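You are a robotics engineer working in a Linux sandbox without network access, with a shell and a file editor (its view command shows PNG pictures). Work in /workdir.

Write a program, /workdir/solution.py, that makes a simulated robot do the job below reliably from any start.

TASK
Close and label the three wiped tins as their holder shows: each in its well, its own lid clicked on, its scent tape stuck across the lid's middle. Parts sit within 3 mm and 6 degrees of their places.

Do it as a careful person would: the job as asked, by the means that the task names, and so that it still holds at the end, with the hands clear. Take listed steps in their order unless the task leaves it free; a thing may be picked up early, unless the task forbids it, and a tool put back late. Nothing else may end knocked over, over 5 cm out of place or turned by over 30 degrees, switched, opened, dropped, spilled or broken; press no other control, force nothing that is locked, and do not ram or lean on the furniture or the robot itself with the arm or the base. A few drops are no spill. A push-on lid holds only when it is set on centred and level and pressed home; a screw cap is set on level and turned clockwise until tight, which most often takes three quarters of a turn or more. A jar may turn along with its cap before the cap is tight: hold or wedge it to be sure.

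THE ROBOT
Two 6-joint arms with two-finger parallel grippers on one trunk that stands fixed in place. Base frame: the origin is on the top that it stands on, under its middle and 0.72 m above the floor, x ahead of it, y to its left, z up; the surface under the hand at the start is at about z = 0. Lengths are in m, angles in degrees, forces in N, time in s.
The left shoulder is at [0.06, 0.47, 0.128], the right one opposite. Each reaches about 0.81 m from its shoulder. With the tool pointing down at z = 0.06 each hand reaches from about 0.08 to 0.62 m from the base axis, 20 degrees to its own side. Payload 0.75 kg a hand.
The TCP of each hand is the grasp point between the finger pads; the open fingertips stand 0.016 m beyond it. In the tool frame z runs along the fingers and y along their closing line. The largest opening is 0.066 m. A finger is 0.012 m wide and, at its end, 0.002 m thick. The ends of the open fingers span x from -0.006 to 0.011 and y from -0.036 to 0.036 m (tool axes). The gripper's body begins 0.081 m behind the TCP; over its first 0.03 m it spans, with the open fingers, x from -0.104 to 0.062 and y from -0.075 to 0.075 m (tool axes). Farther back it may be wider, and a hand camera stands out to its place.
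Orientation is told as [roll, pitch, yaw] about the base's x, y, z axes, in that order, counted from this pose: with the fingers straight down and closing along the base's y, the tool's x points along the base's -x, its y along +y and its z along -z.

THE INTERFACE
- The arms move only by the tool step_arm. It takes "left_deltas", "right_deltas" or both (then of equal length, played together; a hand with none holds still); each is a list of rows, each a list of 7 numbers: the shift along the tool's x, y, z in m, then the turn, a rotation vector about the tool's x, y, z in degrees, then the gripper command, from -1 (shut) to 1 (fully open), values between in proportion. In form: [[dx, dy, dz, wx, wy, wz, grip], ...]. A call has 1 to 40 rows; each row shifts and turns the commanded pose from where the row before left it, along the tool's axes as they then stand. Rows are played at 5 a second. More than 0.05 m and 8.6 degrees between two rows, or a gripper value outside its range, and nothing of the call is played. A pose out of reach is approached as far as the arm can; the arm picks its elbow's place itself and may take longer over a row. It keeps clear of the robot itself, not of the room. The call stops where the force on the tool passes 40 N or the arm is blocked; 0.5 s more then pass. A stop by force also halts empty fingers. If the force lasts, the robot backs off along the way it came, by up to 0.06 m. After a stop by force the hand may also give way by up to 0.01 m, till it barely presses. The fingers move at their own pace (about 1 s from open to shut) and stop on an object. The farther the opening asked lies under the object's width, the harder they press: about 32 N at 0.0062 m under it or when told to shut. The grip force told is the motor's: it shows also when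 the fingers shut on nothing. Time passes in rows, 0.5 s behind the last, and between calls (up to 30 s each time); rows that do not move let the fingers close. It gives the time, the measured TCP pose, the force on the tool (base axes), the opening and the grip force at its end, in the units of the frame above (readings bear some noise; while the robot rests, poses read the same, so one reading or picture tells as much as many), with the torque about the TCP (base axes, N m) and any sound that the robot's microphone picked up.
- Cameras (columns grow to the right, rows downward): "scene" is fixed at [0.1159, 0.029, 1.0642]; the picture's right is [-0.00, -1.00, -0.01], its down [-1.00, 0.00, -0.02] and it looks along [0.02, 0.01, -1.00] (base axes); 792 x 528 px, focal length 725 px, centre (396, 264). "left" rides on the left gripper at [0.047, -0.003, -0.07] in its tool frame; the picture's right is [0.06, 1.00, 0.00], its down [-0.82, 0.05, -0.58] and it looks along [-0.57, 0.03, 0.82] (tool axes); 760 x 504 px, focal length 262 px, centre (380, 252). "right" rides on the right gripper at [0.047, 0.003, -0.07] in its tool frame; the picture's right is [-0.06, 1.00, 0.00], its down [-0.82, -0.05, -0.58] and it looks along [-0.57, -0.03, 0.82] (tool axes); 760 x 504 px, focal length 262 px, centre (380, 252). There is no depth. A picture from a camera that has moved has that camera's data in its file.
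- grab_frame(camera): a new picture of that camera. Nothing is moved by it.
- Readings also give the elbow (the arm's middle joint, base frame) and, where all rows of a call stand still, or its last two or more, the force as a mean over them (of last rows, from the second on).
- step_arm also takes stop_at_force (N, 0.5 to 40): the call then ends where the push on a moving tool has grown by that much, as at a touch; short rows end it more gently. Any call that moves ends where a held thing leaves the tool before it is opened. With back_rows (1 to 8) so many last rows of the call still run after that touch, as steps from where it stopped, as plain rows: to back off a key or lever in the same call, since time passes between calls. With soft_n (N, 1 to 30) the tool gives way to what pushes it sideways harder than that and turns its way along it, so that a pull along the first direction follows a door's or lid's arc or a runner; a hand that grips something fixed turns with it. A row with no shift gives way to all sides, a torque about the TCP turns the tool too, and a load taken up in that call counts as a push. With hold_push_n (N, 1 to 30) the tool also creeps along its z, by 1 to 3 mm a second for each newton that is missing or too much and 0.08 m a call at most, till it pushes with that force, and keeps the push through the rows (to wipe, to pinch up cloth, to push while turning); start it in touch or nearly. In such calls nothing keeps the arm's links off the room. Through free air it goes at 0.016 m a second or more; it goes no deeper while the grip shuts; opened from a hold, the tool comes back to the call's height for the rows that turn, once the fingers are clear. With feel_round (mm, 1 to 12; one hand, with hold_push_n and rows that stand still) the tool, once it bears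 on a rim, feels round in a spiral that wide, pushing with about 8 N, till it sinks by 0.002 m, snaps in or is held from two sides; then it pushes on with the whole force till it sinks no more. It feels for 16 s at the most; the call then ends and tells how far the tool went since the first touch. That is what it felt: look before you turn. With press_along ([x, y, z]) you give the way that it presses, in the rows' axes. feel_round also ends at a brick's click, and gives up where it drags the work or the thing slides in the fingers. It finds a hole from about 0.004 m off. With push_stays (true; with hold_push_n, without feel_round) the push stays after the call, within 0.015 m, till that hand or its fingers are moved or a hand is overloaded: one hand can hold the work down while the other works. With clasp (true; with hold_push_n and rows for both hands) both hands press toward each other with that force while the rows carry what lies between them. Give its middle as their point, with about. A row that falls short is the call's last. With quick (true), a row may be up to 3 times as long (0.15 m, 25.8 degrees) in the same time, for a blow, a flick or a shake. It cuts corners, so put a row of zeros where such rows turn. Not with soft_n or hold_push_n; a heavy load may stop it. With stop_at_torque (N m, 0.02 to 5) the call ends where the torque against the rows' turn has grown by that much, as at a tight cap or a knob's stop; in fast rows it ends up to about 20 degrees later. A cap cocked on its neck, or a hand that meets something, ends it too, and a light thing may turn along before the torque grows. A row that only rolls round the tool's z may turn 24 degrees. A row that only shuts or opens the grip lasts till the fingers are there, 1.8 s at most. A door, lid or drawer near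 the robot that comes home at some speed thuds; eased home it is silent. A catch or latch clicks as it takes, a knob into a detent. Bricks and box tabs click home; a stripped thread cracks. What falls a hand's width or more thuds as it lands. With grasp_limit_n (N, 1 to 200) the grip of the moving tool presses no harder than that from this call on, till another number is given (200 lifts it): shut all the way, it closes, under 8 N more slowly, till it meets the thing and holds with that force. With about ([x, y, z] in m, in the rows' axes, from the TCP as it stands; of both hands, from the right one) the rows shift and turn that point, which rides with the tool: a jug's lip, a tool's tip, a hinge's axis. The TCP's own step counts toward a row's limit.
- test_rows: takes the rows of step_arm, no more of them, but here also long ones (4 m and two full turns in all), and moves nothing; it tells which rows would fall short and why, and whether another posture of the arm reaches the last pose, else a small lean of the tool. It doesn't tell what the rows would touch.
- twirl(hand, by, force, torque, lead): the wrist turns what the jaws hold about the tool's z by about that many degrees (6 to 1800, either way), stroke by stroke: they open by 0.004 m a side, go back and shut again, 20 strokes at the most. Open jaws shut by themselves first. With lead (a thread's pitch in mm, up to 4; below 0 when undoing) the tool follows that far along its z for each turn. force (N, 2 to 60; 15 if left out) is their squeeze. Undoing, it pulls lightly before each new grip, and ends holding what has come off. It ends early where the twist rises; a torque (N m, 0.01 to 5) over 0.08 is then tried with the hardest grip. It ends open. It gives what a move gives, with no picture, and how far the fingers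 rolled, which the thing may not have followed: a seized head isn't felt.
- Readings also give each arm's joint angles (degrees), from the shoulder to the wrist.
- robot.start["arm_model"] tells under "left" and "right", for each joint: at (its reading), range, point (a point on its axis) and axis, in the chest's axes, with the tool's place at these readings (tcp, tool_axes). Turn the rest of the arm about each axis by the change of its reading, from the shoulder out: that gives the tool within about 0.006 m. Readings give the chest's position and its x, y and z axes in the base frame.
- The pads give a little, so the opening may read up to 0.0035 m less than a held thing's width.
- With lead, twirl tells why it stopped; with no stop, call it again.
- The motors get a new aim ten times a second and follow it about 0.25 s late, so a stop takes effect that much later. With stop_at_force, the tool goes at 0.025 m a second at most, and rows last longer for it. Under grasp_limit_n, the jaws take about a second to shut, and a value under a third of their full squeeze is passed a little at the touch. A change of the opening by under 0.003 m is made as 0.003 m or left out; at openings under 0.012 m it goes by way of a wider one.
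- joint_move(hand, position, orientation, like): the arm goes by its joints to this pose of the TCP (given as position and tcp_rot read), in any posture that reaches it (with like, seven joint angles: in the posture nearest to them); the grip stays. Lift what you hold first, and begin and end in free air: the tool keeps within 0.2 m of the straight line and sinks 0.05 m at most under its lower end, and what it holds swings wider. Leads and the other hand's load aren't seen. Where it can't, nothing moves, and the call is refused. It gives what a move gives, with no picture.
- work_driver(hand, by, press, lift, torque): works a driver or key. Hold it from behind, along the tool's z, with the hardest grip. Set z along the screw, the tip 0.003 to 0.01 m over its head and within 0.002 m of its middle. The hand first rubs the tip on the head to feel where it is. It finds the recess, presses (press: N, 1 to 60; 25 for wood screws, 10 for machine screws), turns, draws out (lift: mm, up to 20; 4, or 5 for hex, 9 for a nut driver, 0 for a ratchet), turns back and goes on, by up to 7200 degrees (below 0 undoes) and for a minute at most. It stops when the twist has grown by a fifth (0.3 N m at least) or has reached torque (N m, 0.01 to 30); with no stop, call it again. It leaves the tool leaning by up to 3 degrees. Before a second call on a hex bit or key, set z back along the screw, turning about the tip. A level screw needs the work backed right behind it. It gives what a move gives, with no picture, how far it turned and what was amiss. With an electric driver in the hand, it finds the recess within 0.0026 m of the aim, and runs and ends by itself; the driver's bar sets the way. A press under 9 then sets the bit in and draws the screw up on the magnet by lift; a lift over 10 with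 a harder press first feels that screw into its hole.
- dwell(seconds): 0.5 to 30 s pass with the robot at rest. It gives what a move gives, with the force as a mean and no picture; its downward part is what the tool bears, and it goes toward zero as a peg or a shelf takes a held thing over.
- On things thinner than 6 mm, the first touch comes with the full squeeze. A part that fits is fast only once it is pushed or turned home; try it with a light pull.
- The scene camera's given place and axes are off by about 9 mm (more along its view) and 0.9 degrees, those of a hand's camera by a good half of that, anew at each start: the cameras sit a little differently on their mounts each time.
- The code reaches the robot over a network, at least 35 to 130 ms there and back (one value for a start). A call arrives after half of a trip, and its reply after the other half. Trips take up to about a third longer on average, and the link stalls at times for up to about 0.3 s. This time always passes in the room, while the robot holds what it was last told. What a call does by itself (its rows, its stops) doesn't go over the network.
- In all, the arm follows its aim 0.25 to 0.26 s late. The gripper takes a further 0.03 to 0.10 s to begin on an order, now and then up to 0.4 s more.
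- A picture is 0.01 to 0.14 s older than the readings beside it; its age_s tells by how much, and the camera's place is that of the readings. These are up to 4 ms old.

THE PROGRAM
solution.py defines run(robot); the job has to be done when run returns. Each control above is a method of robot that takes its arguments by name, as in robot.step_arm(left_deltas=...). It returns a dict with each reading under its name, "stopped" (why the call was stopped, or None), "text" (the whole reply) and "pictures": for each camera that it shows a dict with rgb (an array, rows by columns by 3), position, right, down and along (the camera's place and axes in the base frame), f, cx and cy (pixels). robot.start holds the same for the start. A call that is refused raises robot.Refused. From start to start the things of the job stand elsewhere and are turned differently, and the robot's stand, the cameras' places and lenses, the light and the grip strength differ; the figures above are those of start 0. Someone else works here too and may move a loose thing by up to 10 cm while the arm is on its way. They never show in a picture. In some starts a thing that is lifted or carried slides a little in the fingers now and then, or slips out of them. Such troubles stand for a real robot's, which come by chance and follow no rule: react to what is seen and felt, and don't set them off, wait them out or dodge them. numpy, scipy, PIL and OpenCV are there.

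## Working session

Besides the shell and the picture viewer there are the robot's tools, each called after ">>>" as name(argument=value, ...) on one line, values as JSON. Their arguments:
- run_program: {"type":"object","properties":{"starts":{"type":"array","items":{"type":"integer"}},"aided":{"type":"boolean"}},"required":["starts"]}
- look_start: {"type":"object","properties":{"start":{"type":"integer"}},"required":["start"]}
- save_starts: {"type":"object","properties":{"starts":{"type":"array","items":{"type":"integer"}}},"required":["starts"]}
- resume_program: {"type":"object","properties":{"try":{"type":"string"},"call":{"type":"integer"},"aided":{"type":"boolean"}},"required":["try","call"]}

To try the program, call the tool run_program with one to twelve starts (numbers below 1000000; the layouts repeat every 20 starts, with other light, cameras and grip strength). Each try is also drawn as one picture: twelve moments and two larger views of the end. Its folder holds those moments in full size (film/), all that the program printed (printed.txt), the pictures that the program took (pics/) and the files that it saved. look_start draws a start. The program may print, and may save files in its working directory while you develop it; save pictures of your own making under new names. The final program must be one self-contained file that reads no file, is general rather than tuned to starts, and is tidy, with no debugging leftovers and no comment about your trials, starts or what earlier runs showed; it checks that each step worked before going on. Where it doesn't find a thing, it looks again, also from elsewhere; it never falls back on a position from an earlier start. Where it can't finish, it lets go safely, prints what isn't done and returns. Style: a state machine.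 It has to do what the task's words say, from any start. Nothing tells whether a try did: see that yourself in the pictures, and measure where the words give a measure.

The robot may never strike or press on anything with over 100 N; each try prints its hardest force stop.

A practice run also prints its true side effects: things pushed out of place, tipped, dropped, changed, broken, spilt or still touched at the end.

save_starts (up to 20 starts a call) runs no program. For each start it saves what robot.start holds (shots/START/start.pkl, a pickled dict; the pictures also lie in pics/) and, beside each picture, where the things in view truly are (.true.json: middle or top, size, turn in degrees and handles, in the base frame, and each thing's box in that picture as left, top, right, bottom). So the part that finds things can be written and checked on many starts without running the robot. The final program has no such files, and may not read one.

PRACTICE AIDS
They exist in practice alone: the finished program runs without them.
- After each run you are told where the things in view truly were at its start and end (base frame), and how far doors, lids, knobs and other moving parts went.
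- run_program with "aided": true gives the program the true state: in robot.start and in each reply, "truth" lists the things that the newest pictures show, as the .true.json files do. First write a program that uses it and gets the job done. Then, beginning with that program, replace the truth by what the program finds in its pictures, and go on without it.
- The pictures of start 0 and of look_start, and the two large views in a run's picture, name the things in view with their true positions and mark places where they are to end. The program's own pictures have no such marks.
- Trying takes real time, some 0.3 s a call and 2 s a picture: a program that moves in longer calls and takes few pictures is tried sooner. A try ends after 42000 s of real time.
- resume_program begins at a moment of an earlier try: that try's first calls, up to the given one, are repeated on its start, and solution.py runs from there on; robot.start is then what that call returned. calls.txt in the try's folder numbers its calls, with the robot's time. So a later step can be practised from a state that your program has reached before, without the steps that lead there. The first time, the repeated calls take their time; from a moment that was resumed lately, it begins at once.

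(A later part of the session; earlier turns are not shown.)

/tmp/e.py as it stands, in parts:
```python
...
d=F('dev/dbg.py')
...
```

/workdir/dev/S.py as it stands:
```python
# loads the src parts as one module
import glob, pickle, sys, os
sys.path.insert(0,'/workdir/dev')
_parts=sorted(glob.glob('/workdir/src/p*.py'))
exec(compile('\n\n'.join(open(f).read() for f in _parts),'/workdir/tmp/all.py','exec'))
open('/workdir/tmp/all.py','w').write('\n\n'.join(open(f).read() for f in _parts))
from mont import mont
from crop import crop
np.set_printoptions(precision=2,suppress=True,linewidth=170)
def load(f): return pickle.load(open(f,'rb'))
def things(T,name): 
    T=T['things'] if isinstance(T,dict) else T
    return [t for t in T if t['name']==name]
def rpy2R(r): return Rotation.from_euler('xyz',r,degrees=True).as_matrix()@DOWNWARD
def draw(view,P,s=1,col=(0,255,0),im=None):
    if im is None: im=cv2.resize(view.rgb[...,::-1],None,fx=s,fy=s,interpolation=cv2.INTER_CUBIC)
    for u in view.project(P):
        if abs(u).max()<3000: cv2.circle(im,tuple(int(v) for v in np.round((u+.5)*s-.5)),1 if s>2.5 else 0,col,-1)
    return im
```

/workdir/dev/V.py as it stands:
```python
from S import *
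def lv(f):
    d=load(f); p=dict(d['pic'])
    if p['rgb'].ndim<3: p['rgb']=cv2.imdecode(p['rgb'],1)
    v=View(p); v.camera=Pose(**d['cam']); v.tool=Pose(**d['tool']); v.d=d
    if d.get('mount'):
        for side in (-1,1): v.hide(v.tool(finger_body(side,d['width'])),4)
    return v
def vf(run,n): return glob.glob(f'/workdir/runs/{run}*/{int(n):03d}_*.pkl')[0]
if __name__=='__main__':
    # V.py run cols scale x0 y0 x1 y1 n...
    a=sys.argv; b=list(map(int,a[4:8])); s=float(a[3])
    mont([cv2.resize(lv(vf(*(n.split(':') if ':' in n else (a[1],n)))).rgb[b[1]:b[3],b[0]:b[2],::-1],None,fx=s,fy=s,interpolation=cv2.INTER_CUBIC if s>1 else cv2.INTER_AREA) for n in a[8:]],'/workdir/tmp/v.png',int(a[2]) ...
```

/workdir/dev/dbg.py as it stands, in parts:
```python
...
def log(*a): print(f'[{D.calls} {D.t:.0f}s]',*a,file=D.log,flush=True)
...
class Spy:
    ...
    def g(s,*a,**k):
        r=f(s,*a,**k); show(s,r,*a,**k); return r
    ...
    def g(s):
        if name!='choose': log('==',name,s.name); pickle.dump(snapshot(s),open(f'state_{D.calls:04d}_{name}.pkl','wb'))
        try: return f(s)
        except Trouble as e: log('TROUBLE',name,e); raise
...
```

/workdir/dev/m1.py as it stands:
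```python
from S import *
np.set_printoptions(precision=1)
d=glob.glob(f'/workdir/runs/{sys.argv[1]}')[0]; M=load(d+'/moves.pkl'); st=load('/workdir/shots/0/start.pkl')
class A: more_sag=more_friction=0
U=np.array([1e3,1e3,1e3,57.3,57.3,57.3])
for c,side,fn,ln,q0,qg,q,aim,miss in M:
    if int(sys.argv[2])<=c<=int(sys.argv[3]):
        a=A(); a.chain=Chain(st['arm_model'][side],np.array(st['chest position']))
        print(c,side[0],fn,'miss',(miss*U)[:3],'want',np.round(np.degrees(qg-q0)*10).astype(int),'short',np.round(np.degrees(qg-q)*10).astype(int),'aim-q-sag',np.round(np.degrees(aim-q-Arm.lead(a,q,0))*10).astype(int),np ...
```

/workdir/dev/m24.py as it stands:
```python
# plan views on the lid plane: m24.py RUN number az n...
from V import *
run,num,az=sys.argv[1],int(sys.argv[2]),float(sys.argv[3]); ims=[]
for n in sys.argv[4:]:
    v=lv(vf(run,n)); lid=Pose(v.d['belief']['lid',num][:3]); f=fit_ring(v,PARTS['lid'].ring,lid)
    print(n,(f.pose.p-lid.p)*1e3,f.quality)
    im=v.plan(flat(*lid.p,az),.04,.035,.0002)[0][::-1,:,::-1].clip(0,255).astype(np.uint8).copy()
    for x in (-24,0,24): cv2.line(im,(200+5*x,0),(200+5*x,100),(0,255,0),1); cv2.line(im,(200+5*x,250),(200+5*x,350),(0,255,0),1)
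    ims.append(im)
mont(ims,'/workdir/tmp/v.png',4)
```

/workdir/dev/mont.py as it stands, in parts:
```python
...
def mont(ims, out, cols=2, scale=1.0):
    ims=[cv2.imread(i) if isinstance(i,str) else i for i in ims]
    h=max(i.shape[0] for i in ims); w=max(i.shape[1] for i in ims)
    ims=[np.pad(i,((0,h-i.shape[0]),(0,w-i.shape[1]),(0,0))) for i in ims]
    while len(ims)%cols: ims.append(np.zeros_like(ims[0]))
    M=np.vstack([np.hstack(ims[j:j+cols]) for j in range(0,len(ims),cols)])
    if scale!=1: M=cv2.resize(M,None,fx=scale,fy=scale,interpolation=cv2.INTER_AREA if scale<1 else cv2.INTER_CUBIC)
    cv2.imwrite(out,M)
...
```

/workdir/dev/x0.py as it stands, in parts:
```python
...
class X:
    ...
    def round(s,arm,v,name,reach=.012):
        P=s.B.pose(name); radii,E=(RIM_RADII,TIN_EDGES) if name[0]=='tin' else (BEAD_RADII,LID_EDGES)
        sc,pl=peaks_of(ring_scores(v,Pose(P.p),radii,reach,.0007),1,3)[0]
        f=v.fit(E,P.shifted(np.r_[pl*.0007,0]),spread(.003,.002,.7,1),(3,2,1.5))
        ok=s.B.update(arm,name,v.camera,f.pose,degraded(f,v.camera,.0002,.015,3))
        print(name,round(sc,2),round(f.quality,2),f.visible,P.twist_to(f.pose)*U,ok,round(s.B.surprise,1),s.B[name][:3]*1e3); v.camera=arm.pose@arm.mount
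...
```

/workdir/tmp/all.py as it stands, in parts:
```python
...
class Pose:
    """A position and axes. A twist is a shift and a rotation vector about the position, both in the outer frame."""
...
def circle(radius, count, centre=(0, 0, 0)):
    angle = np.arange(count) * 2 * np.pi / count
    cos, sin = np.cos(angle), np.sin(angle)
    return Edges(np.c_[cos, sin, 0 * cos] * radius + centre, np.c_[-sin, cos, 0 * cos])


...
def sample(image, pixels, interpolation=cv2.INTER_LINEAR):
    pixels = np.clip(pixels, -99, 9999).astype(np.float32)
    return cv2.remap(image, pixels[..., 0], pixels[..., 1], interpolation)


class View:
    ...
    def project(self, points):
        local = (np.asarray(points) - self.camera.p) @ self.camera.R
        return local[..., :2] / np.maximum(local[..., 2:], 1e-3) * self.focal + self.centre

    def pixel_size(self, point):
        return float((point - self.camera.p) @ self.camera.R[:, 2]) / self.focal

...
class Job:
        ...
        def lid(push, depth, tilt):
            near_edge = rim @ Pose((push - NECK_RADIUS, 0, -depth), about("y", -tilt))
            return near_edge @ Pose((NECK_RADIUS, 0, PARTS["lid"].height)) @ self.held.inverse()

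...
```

```bash
cd /workdir/dev && python3 m1.py 038_start7 350 368; echo; python3 m1.py 038_start7 416 428; grep -h "grip right" ../runs/03[578]_*/log.txt | cut -c1-80; sed -n 420,430p ../runs/038_start7/calls.txt | cut -c1-300; python3 V.py 038_start7 3 0.7 0 0 760 504 60 61 62 74 75 76
```

```text
350 r travel miss [ 0.6 -2.4  0.3] want [ 156 -137  111 -499  429 1369] short [ 0 -2  2 -1  4 -3] aim-q-sag [ 1  8  5 -2  0  2] [ 86   6 103 -25  70   9]
352 r peel miss [ 0.4 -1.3  0.7] want [  73   50   51 -158  -12  154] short [ 0 -3  3 -1 -1 -3] aim-q-sag [ 1  6  6 -2  0  2] [ 93  12 108 -40  69  25]
354 r settle miss [ 1.4 -2.9 -0.7] want [ -4  -1   9  -4 -10  -2] short [-1  0  3 -2  4  2] aim-q-sag [-3 -9  6 -3  0 -1] [ 93  12 108 -40  67  25]
355 r settle miss [ 0.  -1.7 -1.1] want [-1  0  3 -2  4  2] short [ 1 -1  4 -1 -1 -1] aim-q-sag [-2  0  8 -3  1  4] [ 93  12 108 -40  68  25]
356 r settle miss [-0.4 -1.9 -1.4] want [ 1 -1  4 -1 -1 -1] short [1 0 4 0 0 2] aim-q-sag [ 0  0 10 -3  0  0] [ 93  12 108 -41  68  25]
357 r settle miss [0.4 0.8 0.8] want [1 0 4 0 0 2] short [ 0  0 -1 -1  0 -5] aim-q-sag [ 1  0  7 -1  0  1] [ 93  12 109 -40  68  25]
358 r settle miss [ 0.  -1.  -0.4] want [ 0  0 -1 -1  0 -5] short [ 0 -1  1  1  0 -1] aim-q-sag [-1  0 -1 -2  0 -3] [ 93  12 108 -41  68  25]
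359 r settle miss [1.4 0.3 1.4] want [ 0 -1  1  1  0 -1] short [ 0 -1  0 -6  1  2] aim-q-sag [ 0  0  8 -2  0 -1] [ 93  12 109 -40  68  25]
360 r peel miss [0.8 0.5 0.7] want [-17  13  17 -17 -32   9] short [-1 -2  1 -1 -3  0] aim-q-sag [-3  8  9 -5 -5  4] [ 91  13 110 -42  65  26]
361 r settle miss [0.6 1.  0.6] want [-1 -2  1 -1 -3  0] short [-2 -2  0  1 -3 -2] aim-q-sag [ -4 -10   7  -3  -6  -1] [ 91  13 110 -42  65  26]
362 r settle miss [0.9 0.8 0.9] want [-2 -2  0  1 -3 -2] short [-1 -1 -1 -1 -2 -1] aim-q-sag [ -5 -11   2   1  -6  -3] [ 91  13 110 -42  65  26]
363 r settle miss [-0.7 -0.1  0.1] want [-1 -1 -1 -1 -2 -1] short [ 2  1  0 -1  2  5] aim-q-sag [-2 -9  3 -4 -3  3] [ 91  13 110 -42  64  25]
364 r settle miss [-0.   0.6  0.6] want [ 2  1  0 -1  2  5] short [ 0 -1  0 -1 -1  0] aim-q-sag [ 1  8  3 -5  0  4] [ 91  13 110 -42  65  26]
365 r settle miss [-0.4 -0.1  0.4] want [ 0 -1  0 -1 -1  0] short [ 0 -1 -1  2  1 -2] aim-q-sag [ -1 -10   2  -2  -3   0] [ 91  13 110 -42  64  26]
367 r peel miss [ 1.4 -0.4 -0.3] want [  0 -46 -53  20  79 -63] short [ 0  0  2 -5 -1  3] aim-q-sag [ -1 -10   0  -4   0   3] [ 91   7 105 -39  72  19]

417 r travel miss [ 0.   0.1 -1.4] want [ 193 -130  105 -493  339 1367] short [ 0  2  0 -1  0 -2] aim-q-sag [ 2 10  5 -4 -3  2] [ 86  -4 115 -25  66   6]
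419 r peel miss [ 0.4 -1.1 -1.8] want [  90   55   61 -167  -23  190] short [ 0  1  3 -2 -1  4] aim-q-sag [ 2  9  8 -6 -4  8] [ 95   1 121 -42  64  24]
421 r settle miss [ 1.  -1.1 -0.8] want [ -5   5   8  -6 -11   6] short [-2 -1  3  0 -3 -3] aim-q-sag [-4  6  8 -4 -6  1] [ 94   2 122 -42  64  25]
422 r settle miss [ 0.2 -0.9 -1.2] want [-2 -1  3  0 -3 -3] short [ 0  1  2 -1 -1  3] aim-q-sag [-3 -8  8 -2 -5  1] [ 94   2 122 -42  63  24]
423 r settle miss [ 0.2 -0.  -0. ] want [ 0  1  2 -1 -1  3] short [ 0  0  0 -2  0  4] aim-q-sag [-1  7  7 -5 -2  7] [ 94   2 122 -42  63  24]
424 r peel miss [ 0.2 -0.   0.5] want [-20  17  16 -17 -36  12] short [ 0 -1  0  0  1 -1] aim-q-sag [-3  6  7 -4 -4  4] [ 92   4 124 -44  60  26]
426 r peel miss [ 0.  -0.4 -3.5] want [  0 -56 -53  29  86 -74] short [ 1  8 -1 -1  4  1] aim-q-sag [ 0  0 -3 -1  5  2] [ 92  -3 119 -41  67  18]
[313 394s]   grip right 0 0.0 32.1 [ 215.1 -179.9   74.9]
[378 475s]   grip right 0 0.0 31.7 [238.2 -82.1  76.9]
[397 509s]   grip right 0.024 0.024 0.0 [238.8 -81.4  76.9]
[423 547s]   grip right 0.024 0.0243 0.0 [ 378.3 -303.9  150.1]
[446 580s]   grip right 0.024 0.0243 0.1 [ 378.  -304.7  149.6]
[469 612s]   grip right 0.024 0.0246 0.1 [ 377.8 -304.6  149.2]
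[484 631s]   grip right 0 0.0 32.8 [ 227.1 -130.4   75.8]
[268 344s]   grip right 0 0.0 31.6 [ 195.  -219.7   69.5]
[328 423s]   grip right 0 0.0 31.4 [ 197.1 -121.1   70.9]
[383 495s]   grip right 0 0.0004 33.1 [ 200.8 -169.7   73. ]
[321 383s]   grip right 0 0.0 30.9 [ 233.5 -131.5   74.1]
[388 461s]   grip right 0 0.0 31.9 [210.6 -36.1  76.6]
[455 539s]   grip right 0 0.0 31.5 [223.9 -81.6  74.1]
[295 367s]   grip right 0 0.0 31.4 [ 191.8 -164.4   72.1]
[358 449s]   grip right 0 0.0 30.9 [230.7 -74.9  78. ]
[420 532s]   grip right 0 0.0 31.0 [ 213.6 -120.3   72.7]
[297 362s]   grip right 0 0.0 30.9 [ 192.1 -256.7   73.8]
[362 443s]   grip right 0 0.0 30.7 [ 185.3 -158.9   76.4]
[423 522s]   grip right 0 0.0 30.3 [ 186.2 -207.3   70.8]
[284 344s]   grip right 0 0.0 31.5 [ 180.5 -197.7   68.8]
[341 417s]   grip right 0 0.0 31.2 [ 170.  -101.3   68.6]
[405 495s]   grip right 0 0.0 31.6 [ 175.2 -151.7   69.6]
[311 392s]   grip right 0 0.0 31.0 [ 214.9 -178.1   69.8]
[375 470s]   grip right 0 0.0 31.2 [240.7 -83.2  77.4]
[434 545s]   grip right 0 0.0 31.6 [ 229.7 -131.3   76.4]
[282 361s]   grip right 0 0.0002 28.8 [ 183.4 -237.7   73.7]
[345 443s]   grip right 0 0.0 27.8 [ 176.8 -139.2   77. ]
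[403 519s]   grip right 0 0.0 28.4 [ 182.1 -188.9   74.3]
[378 464s]   grip right 0 0.0 25.0 [ 187.  -212.3   69.2]
[440 545s]   grip right 0 0.0 24.9 [ 196.1 -114.2   77. ]
[505 631s]   grip right 0 0.0 24.9 [ 192.4 -163.3   75. ]
[292 348s]   grip right 0 0.0 26.7 [ 153.2 -128.7   70.7]
[357 426s]   grip right 0 0.0 26.8 [163.6 -30.6  78.3]
[417 500s]   grip right 0 0.0 26.6 [158.3 -78.9  74.5]
[273 337s]   grip right 0 0.0 25.9 [ 209.3 -111.5   69.1]
[339 416s]   grip right 0 0.0 26.2 [220.2 -13.5  78.4]
[398 489s]   grip right 0 0.0 26.4 [214.2 -62.7  79.3]
[297 369s]   grip right 0 0.0 31.3 [ 192.3 -163.8   76. ]
[363 451s]   grip right 0 0.0 31.8 [232.6 -75.1  78.6]
[422 530s]   grip right 0 0.0 32.8 [ 211.5 -120.7   79.2]
[286 358s]   grip right 0 0.0 30.7 [ 231.  -197.3   74.8]
[347 432s]   grip right 0 0.0 30.5 [ 222.  -101.4   69.6]
[408 507s]   grip right 0 0.0 30.7 [ 227.7 -149.1   75.1]
[311 407s]   grip right 0 0.0 31.8 [ 213.8 -178.2   75.4]
[373 487s]   grip right 0 0.0 31.7 [238.3 -82.4  77.6]
[440 574s]   grip right 0 0.0 31.5 [ 226.  -129.    76.7]
[293 382s]   grip right 0 0.0 31.4 [ 208.7 -168.7   69.2]
[357 465s]   grip right 0 0.0 31.9 [198.9 -70.5  76.4]
[415 543s]   grip right 0 0.0 31.8 [ 203.1 -119.9   69.2]
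[287 369s]   grip right 0 0.0 31.3 [ 226.4 -178.1   68. ]
[350 449s]   grip right 0 0.0 31.7 [220.2 -79.1  75.3]
[415 531s]   grip right 0 0.0 31.4 [ 223.4 -128.4   69.7]
[303 400s]   grip right 0 0.0 31.6 [ 256. -208.   71.]
[372 489s]   grip right 0 0.0 31.4 [ 244.3 -111.2   75.5]
[440 576s]   grip right 0 0.0 31.1 [ 249.2 -160.5   71.5]
[267 344s]   grip right 0 0.0 26.2 [ 212.2 -110.3   76.7]
[333 426s]   grip right 0 0.0 26.5 [219.3 -12.4  76.7]
[396 506s]   grip right 0 0.0 26.1 [212.8 -63.3  78.9]
[299 387s]   grip right 0 0.0 31.3 [ 181.  -217.6   70.1]
[366 472s]   grip right 0 0.0 31.6 [ 190.  -118.4   76.1]
[425 551s]   grip right 0 0.0 25.8 [ 184.5 -169.1   67.3]
420 543.7 s grab_frame
421 544.9 s step_arm
422 545.9 s step_arm
423 546.9 s step_arm
424 548.7 s step_arm
425 551.3 s step_arm
426 554.1 s step_arm
427 554.2 s grab_frame
428 555.0 s test_rows
429 559.3 s step_arm
430 563.1 s step_arm
```

View /workdir/tmp/v.png

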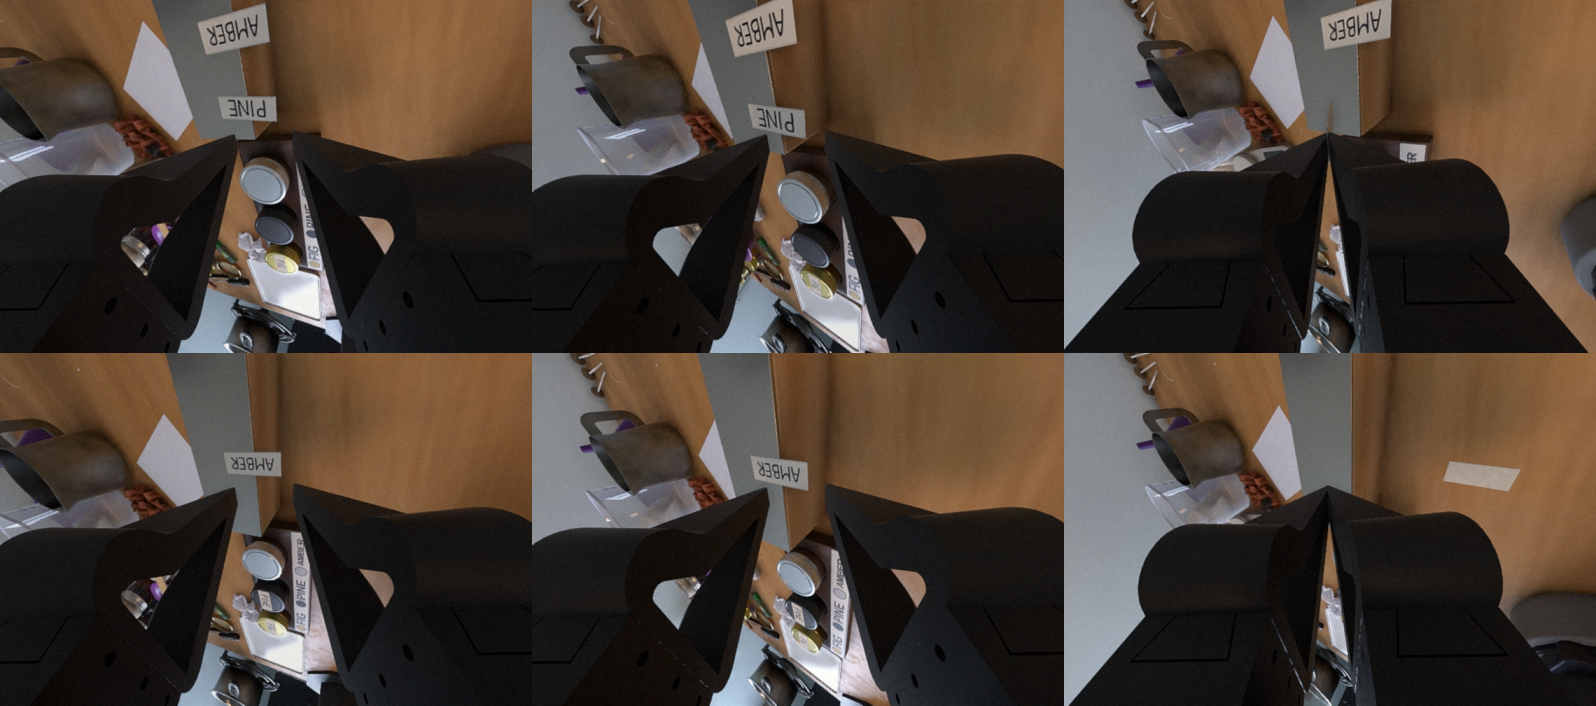

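```bash
cd /workdir/dev && grep -h -A2 "lay_<genexpr>" ../runs/038_start{7,10,16}/log.txt | cut -c1-170; cat > m27.py <<'E'
# zoomed views of a lid with the believed ring: m27.py RUN:n:number ...
from V import *
ims=[]
for a in sys.argv[1:]:
    run,n,num=a.split(':'); v=lv(vf(run,n)); lid=Pose(v.d['belief']['lid',int(num)][:3]); c=v.project(lid.p); r=.042/v.pixel_size(lid.p); s=260/r
    M=np.array([[s,0,260-s*c[0]],[0,s,260-s*c[1]]]); im=cv2.warpAffine((255*(v.rgb[...,::-1]/255)**.6).astype(np.uint8),M,(520,520),flags=cv2.INTER_CUBIC)
    for u in v.project(lid(circle(.024,24).points)): cv2.circle(im,tuple(int(x) for x in np.round((u-c)*s+260)),1,(0,255,0),-1)
    ims.append(im)
mont(ims,'/workdir/tmp/v.png',3)
E
```

```text
[305 398s] view 49 lay_<genexpr>
[305 398s]   upd ('lid', 0) True surprise 0.2 [222.9 133.3  50. ] T[224. 134.  44.] z[0.038, 0.05] tilt0 yaw-109.0
[305 398s]   round ('lid', 0) True q 0.70 0.77 90 [222.9 133.2  49.8] tilt 2.8 T[224. 134.  44.] z[0.038, 0.05] tilt0 yaw-109.0
--
[372 483s] view 63 lay_<genexpr>
[372 483s]   upd ('lid', 1) True surprise 0.7 [223.2  52.6  50.2] T[224.  54.  44.] z[0.038, 0.05] tilt0 yaw-114.0
[372 483s]   round ('lid', 1) True q 0.58 0.62 90 [223.5  52.7  51.2] tilt 2.7 T[224.  54.  44.] z[0.038, 0.05] tilt0 yaw-114.0
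--
[431 563s] view 77 lay_<genexpr>
[431 563s]   upd ('lid', 2) True surprise 0.5 [221.1 -27.3  50.1] T[224. -26.  44.] z[0.038, 0.05] tilt0 yaw-147.0
[431 563s]   round ('lid', 2) True q 0.27 0.56 90 [220.8 -27.1  49.5] tilt 9.3 T[224. -26.  44.] z[0.038, 0.05] tilt0 yaw-147.0
--
[449 604s] view 80 lay_<genexpr>
[449 604s]   upd ('lid', 2) True surprise 0.3 [221.1 -27.4  49.9] T[224. -26.  44.] z[0.038, 0.05] tilt0 yaw-147.0
[449 604s]   round ('lid', 2) True q 0.78 0.82 90 [221.1 -27.3  49.9] tilt 1.5 T[224. -26.  44.] z[0.038, 0.05] tilt0 yaw-147.0
--
[466 642s] view 83 lay_<genexpr>
[466 642s]   upd ('lid', 2) True surprise 0.6 [221.1 -27.2  49.9] T[224. -26.  44.] z[0.038, 0.05] tilt0 yaw-147.0
[466 642s]   round ('lid', 2) True q 0.25 0.56 90 [221.  -26.8  50.4] tilt 8.0 T[224. -26.  44.] z[0.038, 0.05] tilt0 yaw-147.0
--
[317 416s] view 52 lay_<genexpr>
[317 416s]   upd ('lid', 0) True surprise 0.7 [326.6  51.2  50.2] T[336.  55.  44.] z[0.038, 0.05] tilt0 yaw-108.0
[317 416s]   round ('lid', 0) True q 0.76 0.77 90 [326.7  51.4  51.1] tilt 0.7 T[336.  55.  44.] z[0.038, 0.05] tilt0 yaw-108.0
--
[379 498s] view 66 lay_<genexpr>
[379 498s]   upd ('lid', 1) True surprise 0.5 [247.3  58.8  50.2] T[256.  61.  44.] z[0.038, 0.05] tilt0 yaw-117.0
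[379 498s]   round ('lid', 1) True q 0.35 0.38 90 [247.3  58.6  50.7] tilt 3.5 T[256.  61.  44.] z[0.038, 0.05] tilt0 yaw-117.0
--
[446 586s] view 80 lay_<genexpr>
[446 586s]   upd ('lid', 2) True surprise 0.4 [167.7  66.7  50. ] T[176.  68.  44.] z[0.038, 0.05] tilt0 yaw-157.0
[446 586s]   round ('lid', 2) True q 0.36 0.60 90 [167.7  66.7  49.3] tilt 11.1 T[176.  68.  44.] z[0.038, 0.05] tilt0 yaw-157.0
--
[309 410s] view 49 lay_<genexpr>
[309 410s]   upd ('lid', 0) True surprise 0.4 [272.8 164.   50.1] T[268. 157.  44.] z[0.038, 0.05] tilt0 yaw-110.0
[309 410s]   round ('lid', 0) True q 0.79 0.81 90 [272.8 164.1  50.5] tilt 1.7 T[268. 157.  44.] z[0.038, 0.05] tilt0 yaw-110.0
--
[378 499s] view 63 lay_<genexpr>
[378 499s]   upd ('lid', 1) True surprise 0.7 [279.9  83.4  50.2] T[274.  76.  44.] z[0.038, 0.05] tilt0 yaw-115.0
[378 499s]   round ('lid', 1) True q 0.81 0.80 90 [280.1  83.4  51.1] tilt 0.6 T[274.  76.  44.] z[0.038, 0.05] tilt0 yaw-115.0
--
[446 586s] view 79 lay_<genexpr>
[446 586s]   upd ('lid', 2) True surprise 0.2 [287.5   3.6  50. ] T[281.  -4.  44.] z[0.038, 0.05] tilt0 yaw-134.0
[446 586s]   round ('lid', 2) True q 0.91 0.91 90 [287.6   3.7  50. ] tilt 1.2 T[281.  -4.  44.] z[0.038, 0.05] tilt0 yaw-134.0
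```

```bash
cd /workdir/dev && python3 m27.py 038_start7:63:1 038_start10:66:1 038_start16:63:1 038_start7:49:0 038_start10:80:2 038_start7:77:2; python3 - <<'E'
import os; os.system('cp /workdir/tmp/v.png /workdir/tmp/v1.png')
E
python3 m24.py 038_start7 1 90 63 66 68 70 71 72 73; sed -n '/== lower (.tape., 1/,/== peel/p' ../runs/038_start10/log.txt | grep -v view | cut -c1-220
```

```text
63 [-0.89  0.09  0.44] 0.5756849423316236
66 [-0.16  1.25  2.17] 0.3523383619855522
68 [-2.16  0.37  0.38] 0.4685306674294291
70 [0.12 1.97 2.11] 0.42259177821609895
71 [-1.71  0.91  0.67] 0.48707359612704565
72 [-1.53 -0.95 -0.31] 0.6903265617817892
73 [-1.66  1.2   0.1 ] 0.5069735096480533
[385 503s] == lower ('tape', 1)
[387 506s]   bent h 21.5 guess [-0.7 -1.9  0. ] shift [-0.6 -0.   0. ]
[389 508s]   bent h 17.6 guess [-0.6  0.1  0. ] shift [-0.   0.3  0. ]
[391 509s]   bent h 13.7 guess [-0.7  1.1  0. ] shift [-0.3 -0.3  0. ]
[393 510s]   bent h 10.6 guess [-0.1 -1.1  0. ] shift [-0.   0.3  0. ]
[395 512s]   bent h 8.2 guess [-0.5 -1.   0. ] shift [ 0.  -0.6  0. ]
[398 515s]   peek lower T[257.  64.  57.] z[0.05, 0.063] tilt6 yaw74.0 T[254.  62.  44.] z[0.038, 0.05] tilt0 yaw-117.0 T[254.  62.  29.] z[0.01, 0.048] tilt0 yaw-145.0
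[398 515s] == pin ('tape', 1)
[399 517s]   grip left 0 0.0 22.9 [254.1  86.6 104.6]
[402 522s] == release ('tape', 1)
[406 528s]   peek release T[256.  60.  50.] z[0.05, 0.05] tilt0 yaw75.0 T[254.  61.  44.] z[0.038, 0.05] tilt0 yaw-117.0 T[255.  61.  29.] z[0.01, 0.048] tilt0 yaw-145.0
[406 528s] == rub ('tape', 1)
[417 546s] == inspect ('tape', 1)
[420 548s]   track [-0.5 -2.1  0.1 -0.1 -0.  -0.3] q 0.61 (array([248.9,  58.5,  50.1]), 0, 75) T[258.  60.  50.] z[0.05, 0.05] tilt0 yaw76.0 lid [247.3  58.8  50.2] T[256.  61.  44.] z[0.038, 0.05] tilt0 yaw-116.0
[420 548s] == peel ('tape', 2)
```

View /workdir/tmp/v1.png

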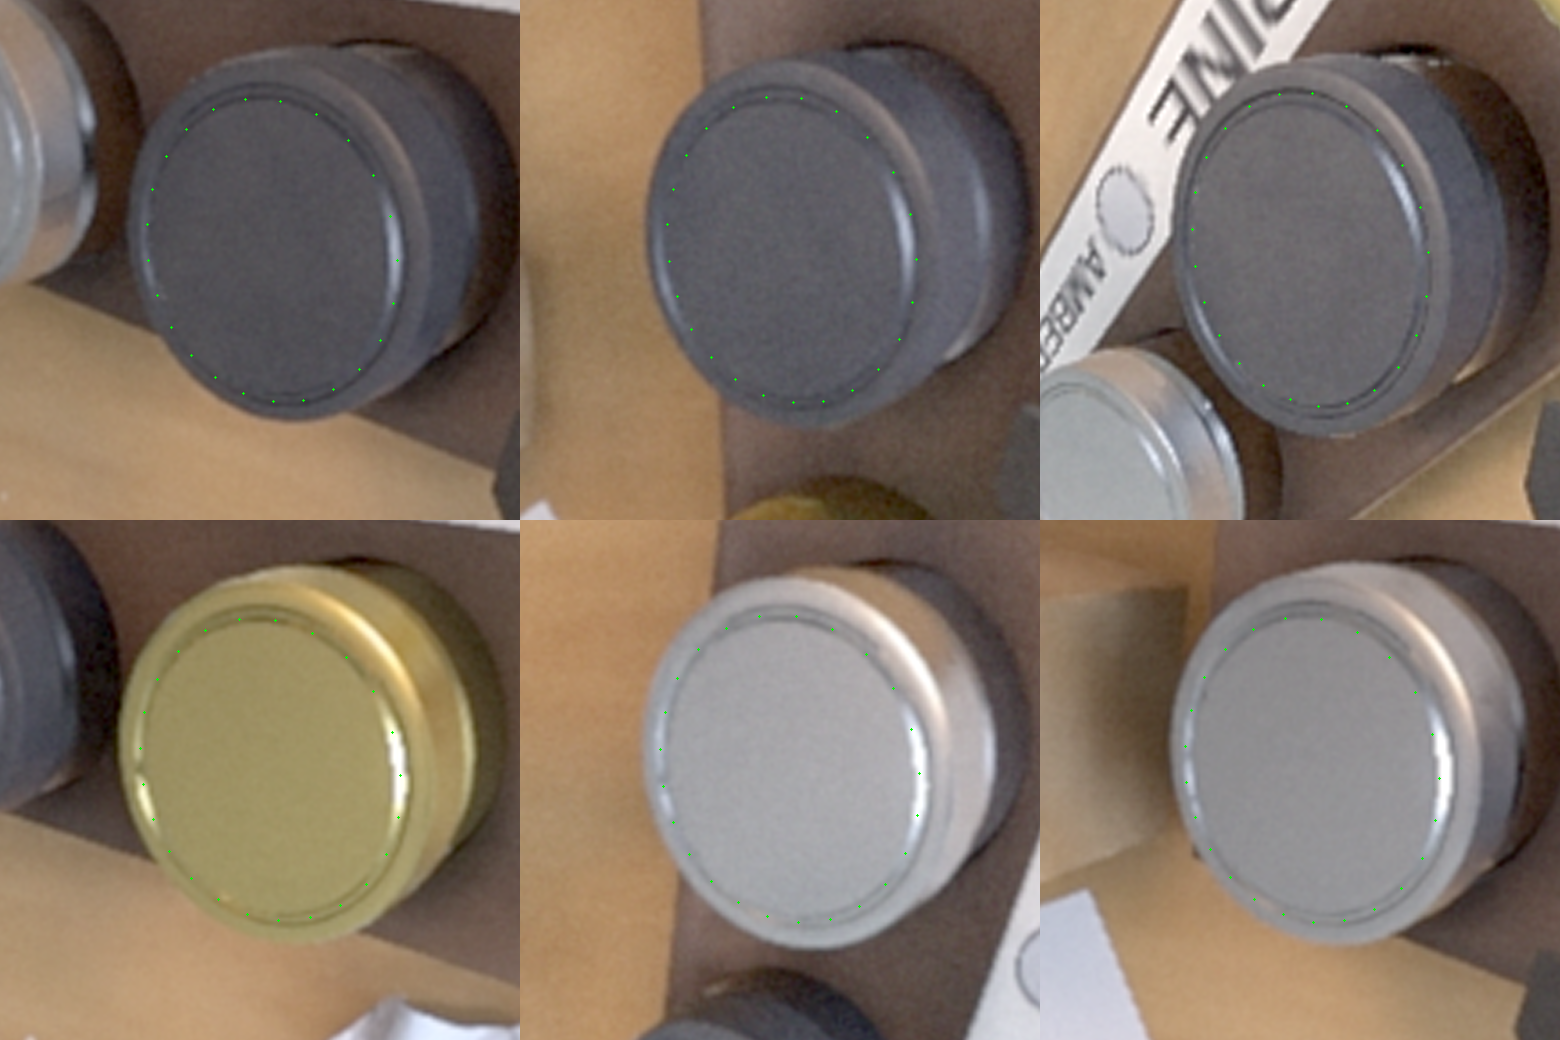

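View /workdir/tmp/v.png

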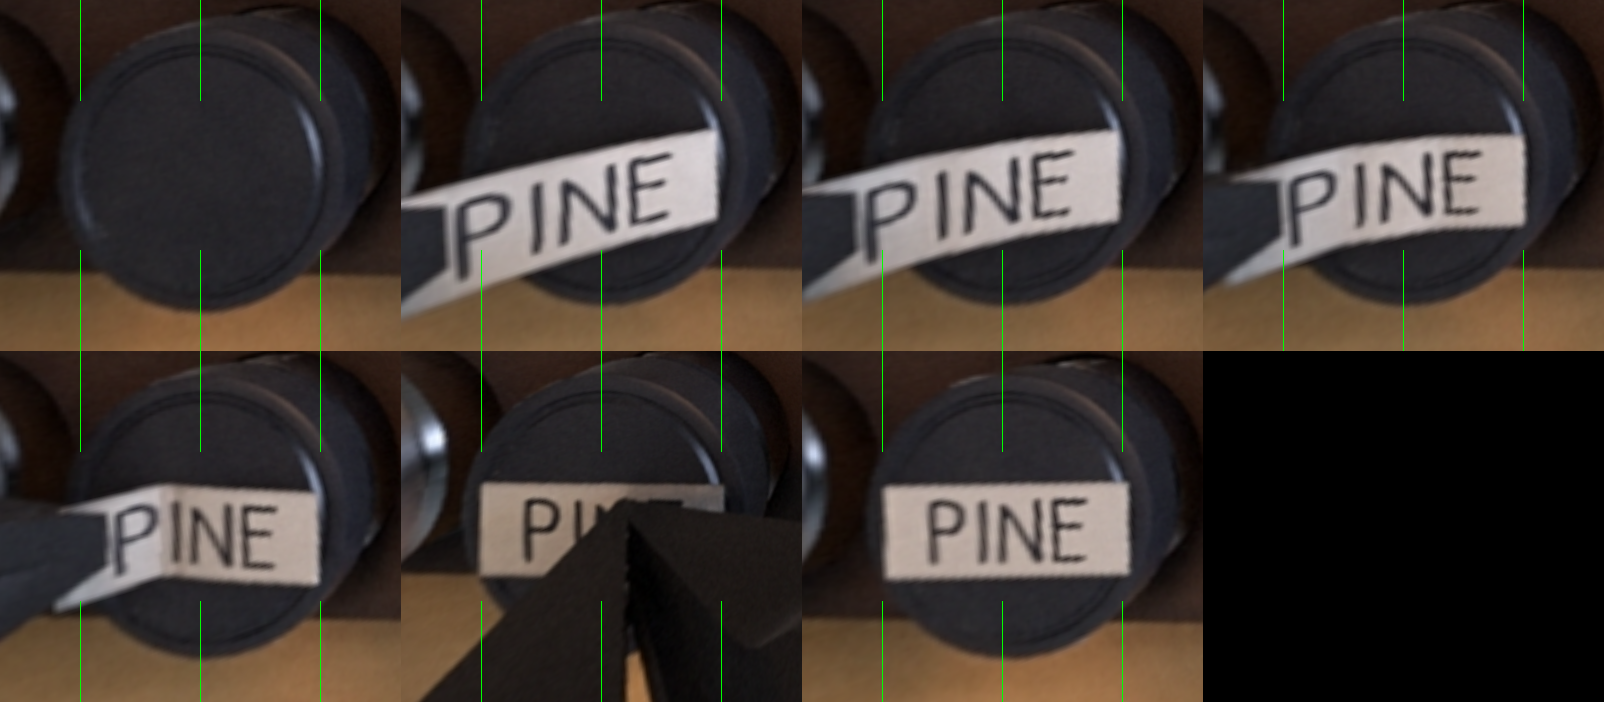

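```bash
cd /workdir/dev && cat > m28.py <<'E'
from V import *
np.set_printoptions(precision=1,suppress=True)
A=np.arange(120)*2*np.pi/120; Rr=np.arange(.019,.0321,.0002)
def polar(v,c,img):
    P=c+np.stack([np.outer(np.cos(A),Rr),np.outer(np.sin(A),Rr),np.zeros((len(A),len(Rr)))],-1); return sample(img,v.project(P),cv2.INTER_CUBIC)
def lines(p):
    from scipy.ndimage import gaussian_filter1d as g
    p=g(p,1,axis=0,mode='wrap'); d=g(p,1,axis=1)-g(p,2.5,axis=1); return np.tanh(d/.02)
ims=[]; prof=[]
fs=sorted(sum((glob.glob(f'/workdir/runs/{r}_*/*lay_<genexpr>.pkl') for r in sys.argv[1:]),[]))
for f in fs:
    v=lv(f); lid=v.d['belief']['lid',v.d['name'][1]][:3]; img=np.log(v.rgb.astype(np.float32).mean(2)+12); best=[]
    k=(Rr>.0225)&(Rr<.026)
    for dx in np.arange(-.004,.0041,.00025):
        for dy in np.arange(-.004,.0041,.00025):
            m=lines(polar(v,lid+(dx,dy,0),img)).mean(0); best.append(((m[k]**2).sum(),dx,dy))
    s,dx,dy=max(best); c=lid+(dx,dy,0); m=lines(polar(v,c,img)).mean(0); prof.append(m)
    mins=[round(Rr[i]*1e3,1) for i in range(1,len(Rr)-1) if m[i]<m[i-1] and m[i]<m[i+1] and m[i]<-.15]
    print(f[14:30],v.d['name'][1],'%.2f'%s,np.array([dx,dy])*1e3,mins,'px %.2f'%(v.pixel_size(c)*1e3))
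    a0=int(round(np.arctan2(*(v.camera.p-c)[1::-1])/(2*np.pi)*120))
    p=np.roll(polar(v,c,img),-a0,0); p=p-p[:,:8].mean(); im=cv2.resize(np.clip(128+p*300,0,255).astype(np.uint8),(198,240),interpolation=cv2.INTER_NEAREST); ims.append(cv2.cvtColor(im,8))
mont(ims,'/workdir/tmp/v.png',8); print(np.c_[Rr*1e3,np.mean(prof,0)*10].T)
E
time python3 m28.py 038
```

```text
038_start1/049_l 0 3.97 [-1.2  0. ] [np.float64(23.4), np.float64(24.8), np.float64(29.4)] px 0.59
038_start1/063_l 1 3.77 [-1.2  0.8] [np.float64(24.2), np.float64(26.4)] px 0.58
038_start1/077_l 2 3.25 [-0.5  0.8] [np.float64(23.4), np.float64(25.0), np.float64(29.6)] px 0.59
038_start10/052_ 0 2.63 [-0.5 -1. ] [np.float64(23.6), np.float64(25.2), np.float64(29.6)] px 0.58
038_start10/066_ 1 2.15 [-0.2 -1. ] [np.float64(23.4), np.float64(25.2), np.float64(27.4)] px 0.58
038_start10/080_ 2 2.49 [0.5 1.3] [np.float64(24.4), np.float64(30.0)] px 0.58
038_start14/052_ 0 4.37 [-0.2  1.3] [np.float64(24.0), np.float64(29.4)] px 0.50
038_start14/066_ 1 4.39 [-0.7  0.5] [np.float64(23.4), np.float64(25.0), np.float64(27.0), np.float64(29.4)] px 0.51
038_start14/080_ 2 2.60 [0.5 1.3] [np.float64(22.0), np.float64(24.2), np.float64(26.0), np.float64(29.6)] px 0.50
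038_start15/049_ 0 2.14 [-1.5  0.8] [np.float64(24.0), np.float64(28.0), np.float64(31.2)] px 0.56
038_start15/063_ 1 2.55 [-1.2  0.3] [np.float64(24.2), np.float64(30.8)] px 0.56
038_start15/077_ 2 2.15 [-0.2  0.3] [np.float64(23.6), np.float64(25.0), np.float64(30.0)] px 0.56
038_start16/049_ 0 4.07 [-0.2 -0.2] [np.float64(23.6), np.float64(25.2), np.float64(29.4)] px 0.58
038_start16/063_ 1 4.20 [ 0.3 -1.2] [np.float64(23.4), np.float64(25.0), np.float64(27.0), np.float64(29.4)] px 0.59
038_start16/079_ 2 3.88 [0.3 0.8] [np.float64(23.4), np.float64(25.0), np.float64(29.2)] px 0.58
038_start18/049_ 0 2.19 [-1.7  2.3] [np.float64(23.8), np.float64(31.6)] px 0.57
038_start18/063_ 1 2.10 [-1.   0.5] [np.float64(21.2), np.float64(23.4), np.float64(25.0), np.float64(29.8)] px 0.58
038_start18/077_ 2 1.42 [-1.   0.5] [np.float64(24.6), np.float64(29.4)] px 0.58
038_start7/049_l 0 3.23 [0.3 1. ] [np.float64(24.4), np.float64(30.0)] px 0.57
038_start7/063_l 1 3.53 [0.  0.8] [np.float64(24.2), np.float64(26.4), np.float64(27.0), np.float64(29.8), np.float64(30.4)] px 0.57
038_start7/077_l 2 2.47 [-0.5  2. ] [np.float64(24.2), np.float64(30.0), np.float64(30.6)] px 0.57
038_start7/080_l 2 2.45 [-0.7  0.8] [np.float64(23.4), np.float64(25.0), np.float64(29.4)] px 0.56
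038_start7/083_l 2 2.44 [-0.7  1. ] [np.float64(23.4), np.float64(25.2), np.float64(29.6)] px 0.57
[[19.  19.2 19.4 19.6 19.8 20.  20.2 20.4 20.6 20.8 21.  21.2 21.4 21.6 21.8 22.  22.2 22.4 22.6 22.8 23.  23.2 23.4 23.6 23.8 24.  24.2 24.4 24.6 24.8 25.  25.2 25.4
  25.6 25.8 26.  26.2 26.4 26.6 26.8 27.  27.2 27.4 27.6 27.8 28.  28.2 28.4 28.6 28.8 29.  29.2 29.4 29.6 29.8 30.  30.2 30.4 30.6 30.8 31.  31.2 31.4 31.6 31.8 32. ]
 [-0.2 -0.1  0.   0.1  0.1  0.1  0.  -0.  -0.1 -0.1 -0.1 -0.1 -0.2 -0.1  0.3  0.8  1.6  2.3  2.9  3.2  1.7  0.  -0.9 -1.9 -2.5 -1.5 -0.9 -1.2 -1.6 -2.6 -2.  -1.3 -0.6
   1.7  3.2  3.4  3.2  2.7  2.   1.4  1.2  1.4  2.   2.7  3.3  3.6  3.8  3.7  3.   1.3 -0.4 -1.9 -2.7 -2.8 -2.8 -2.4 -1.8 -1.2 -0.7 -0.3 -0.2 -0.1 -0.1 -0.4 -0.5 -0.2]]
real	0m24.523s
user	0m24.542s
sys	0m0.128s
```

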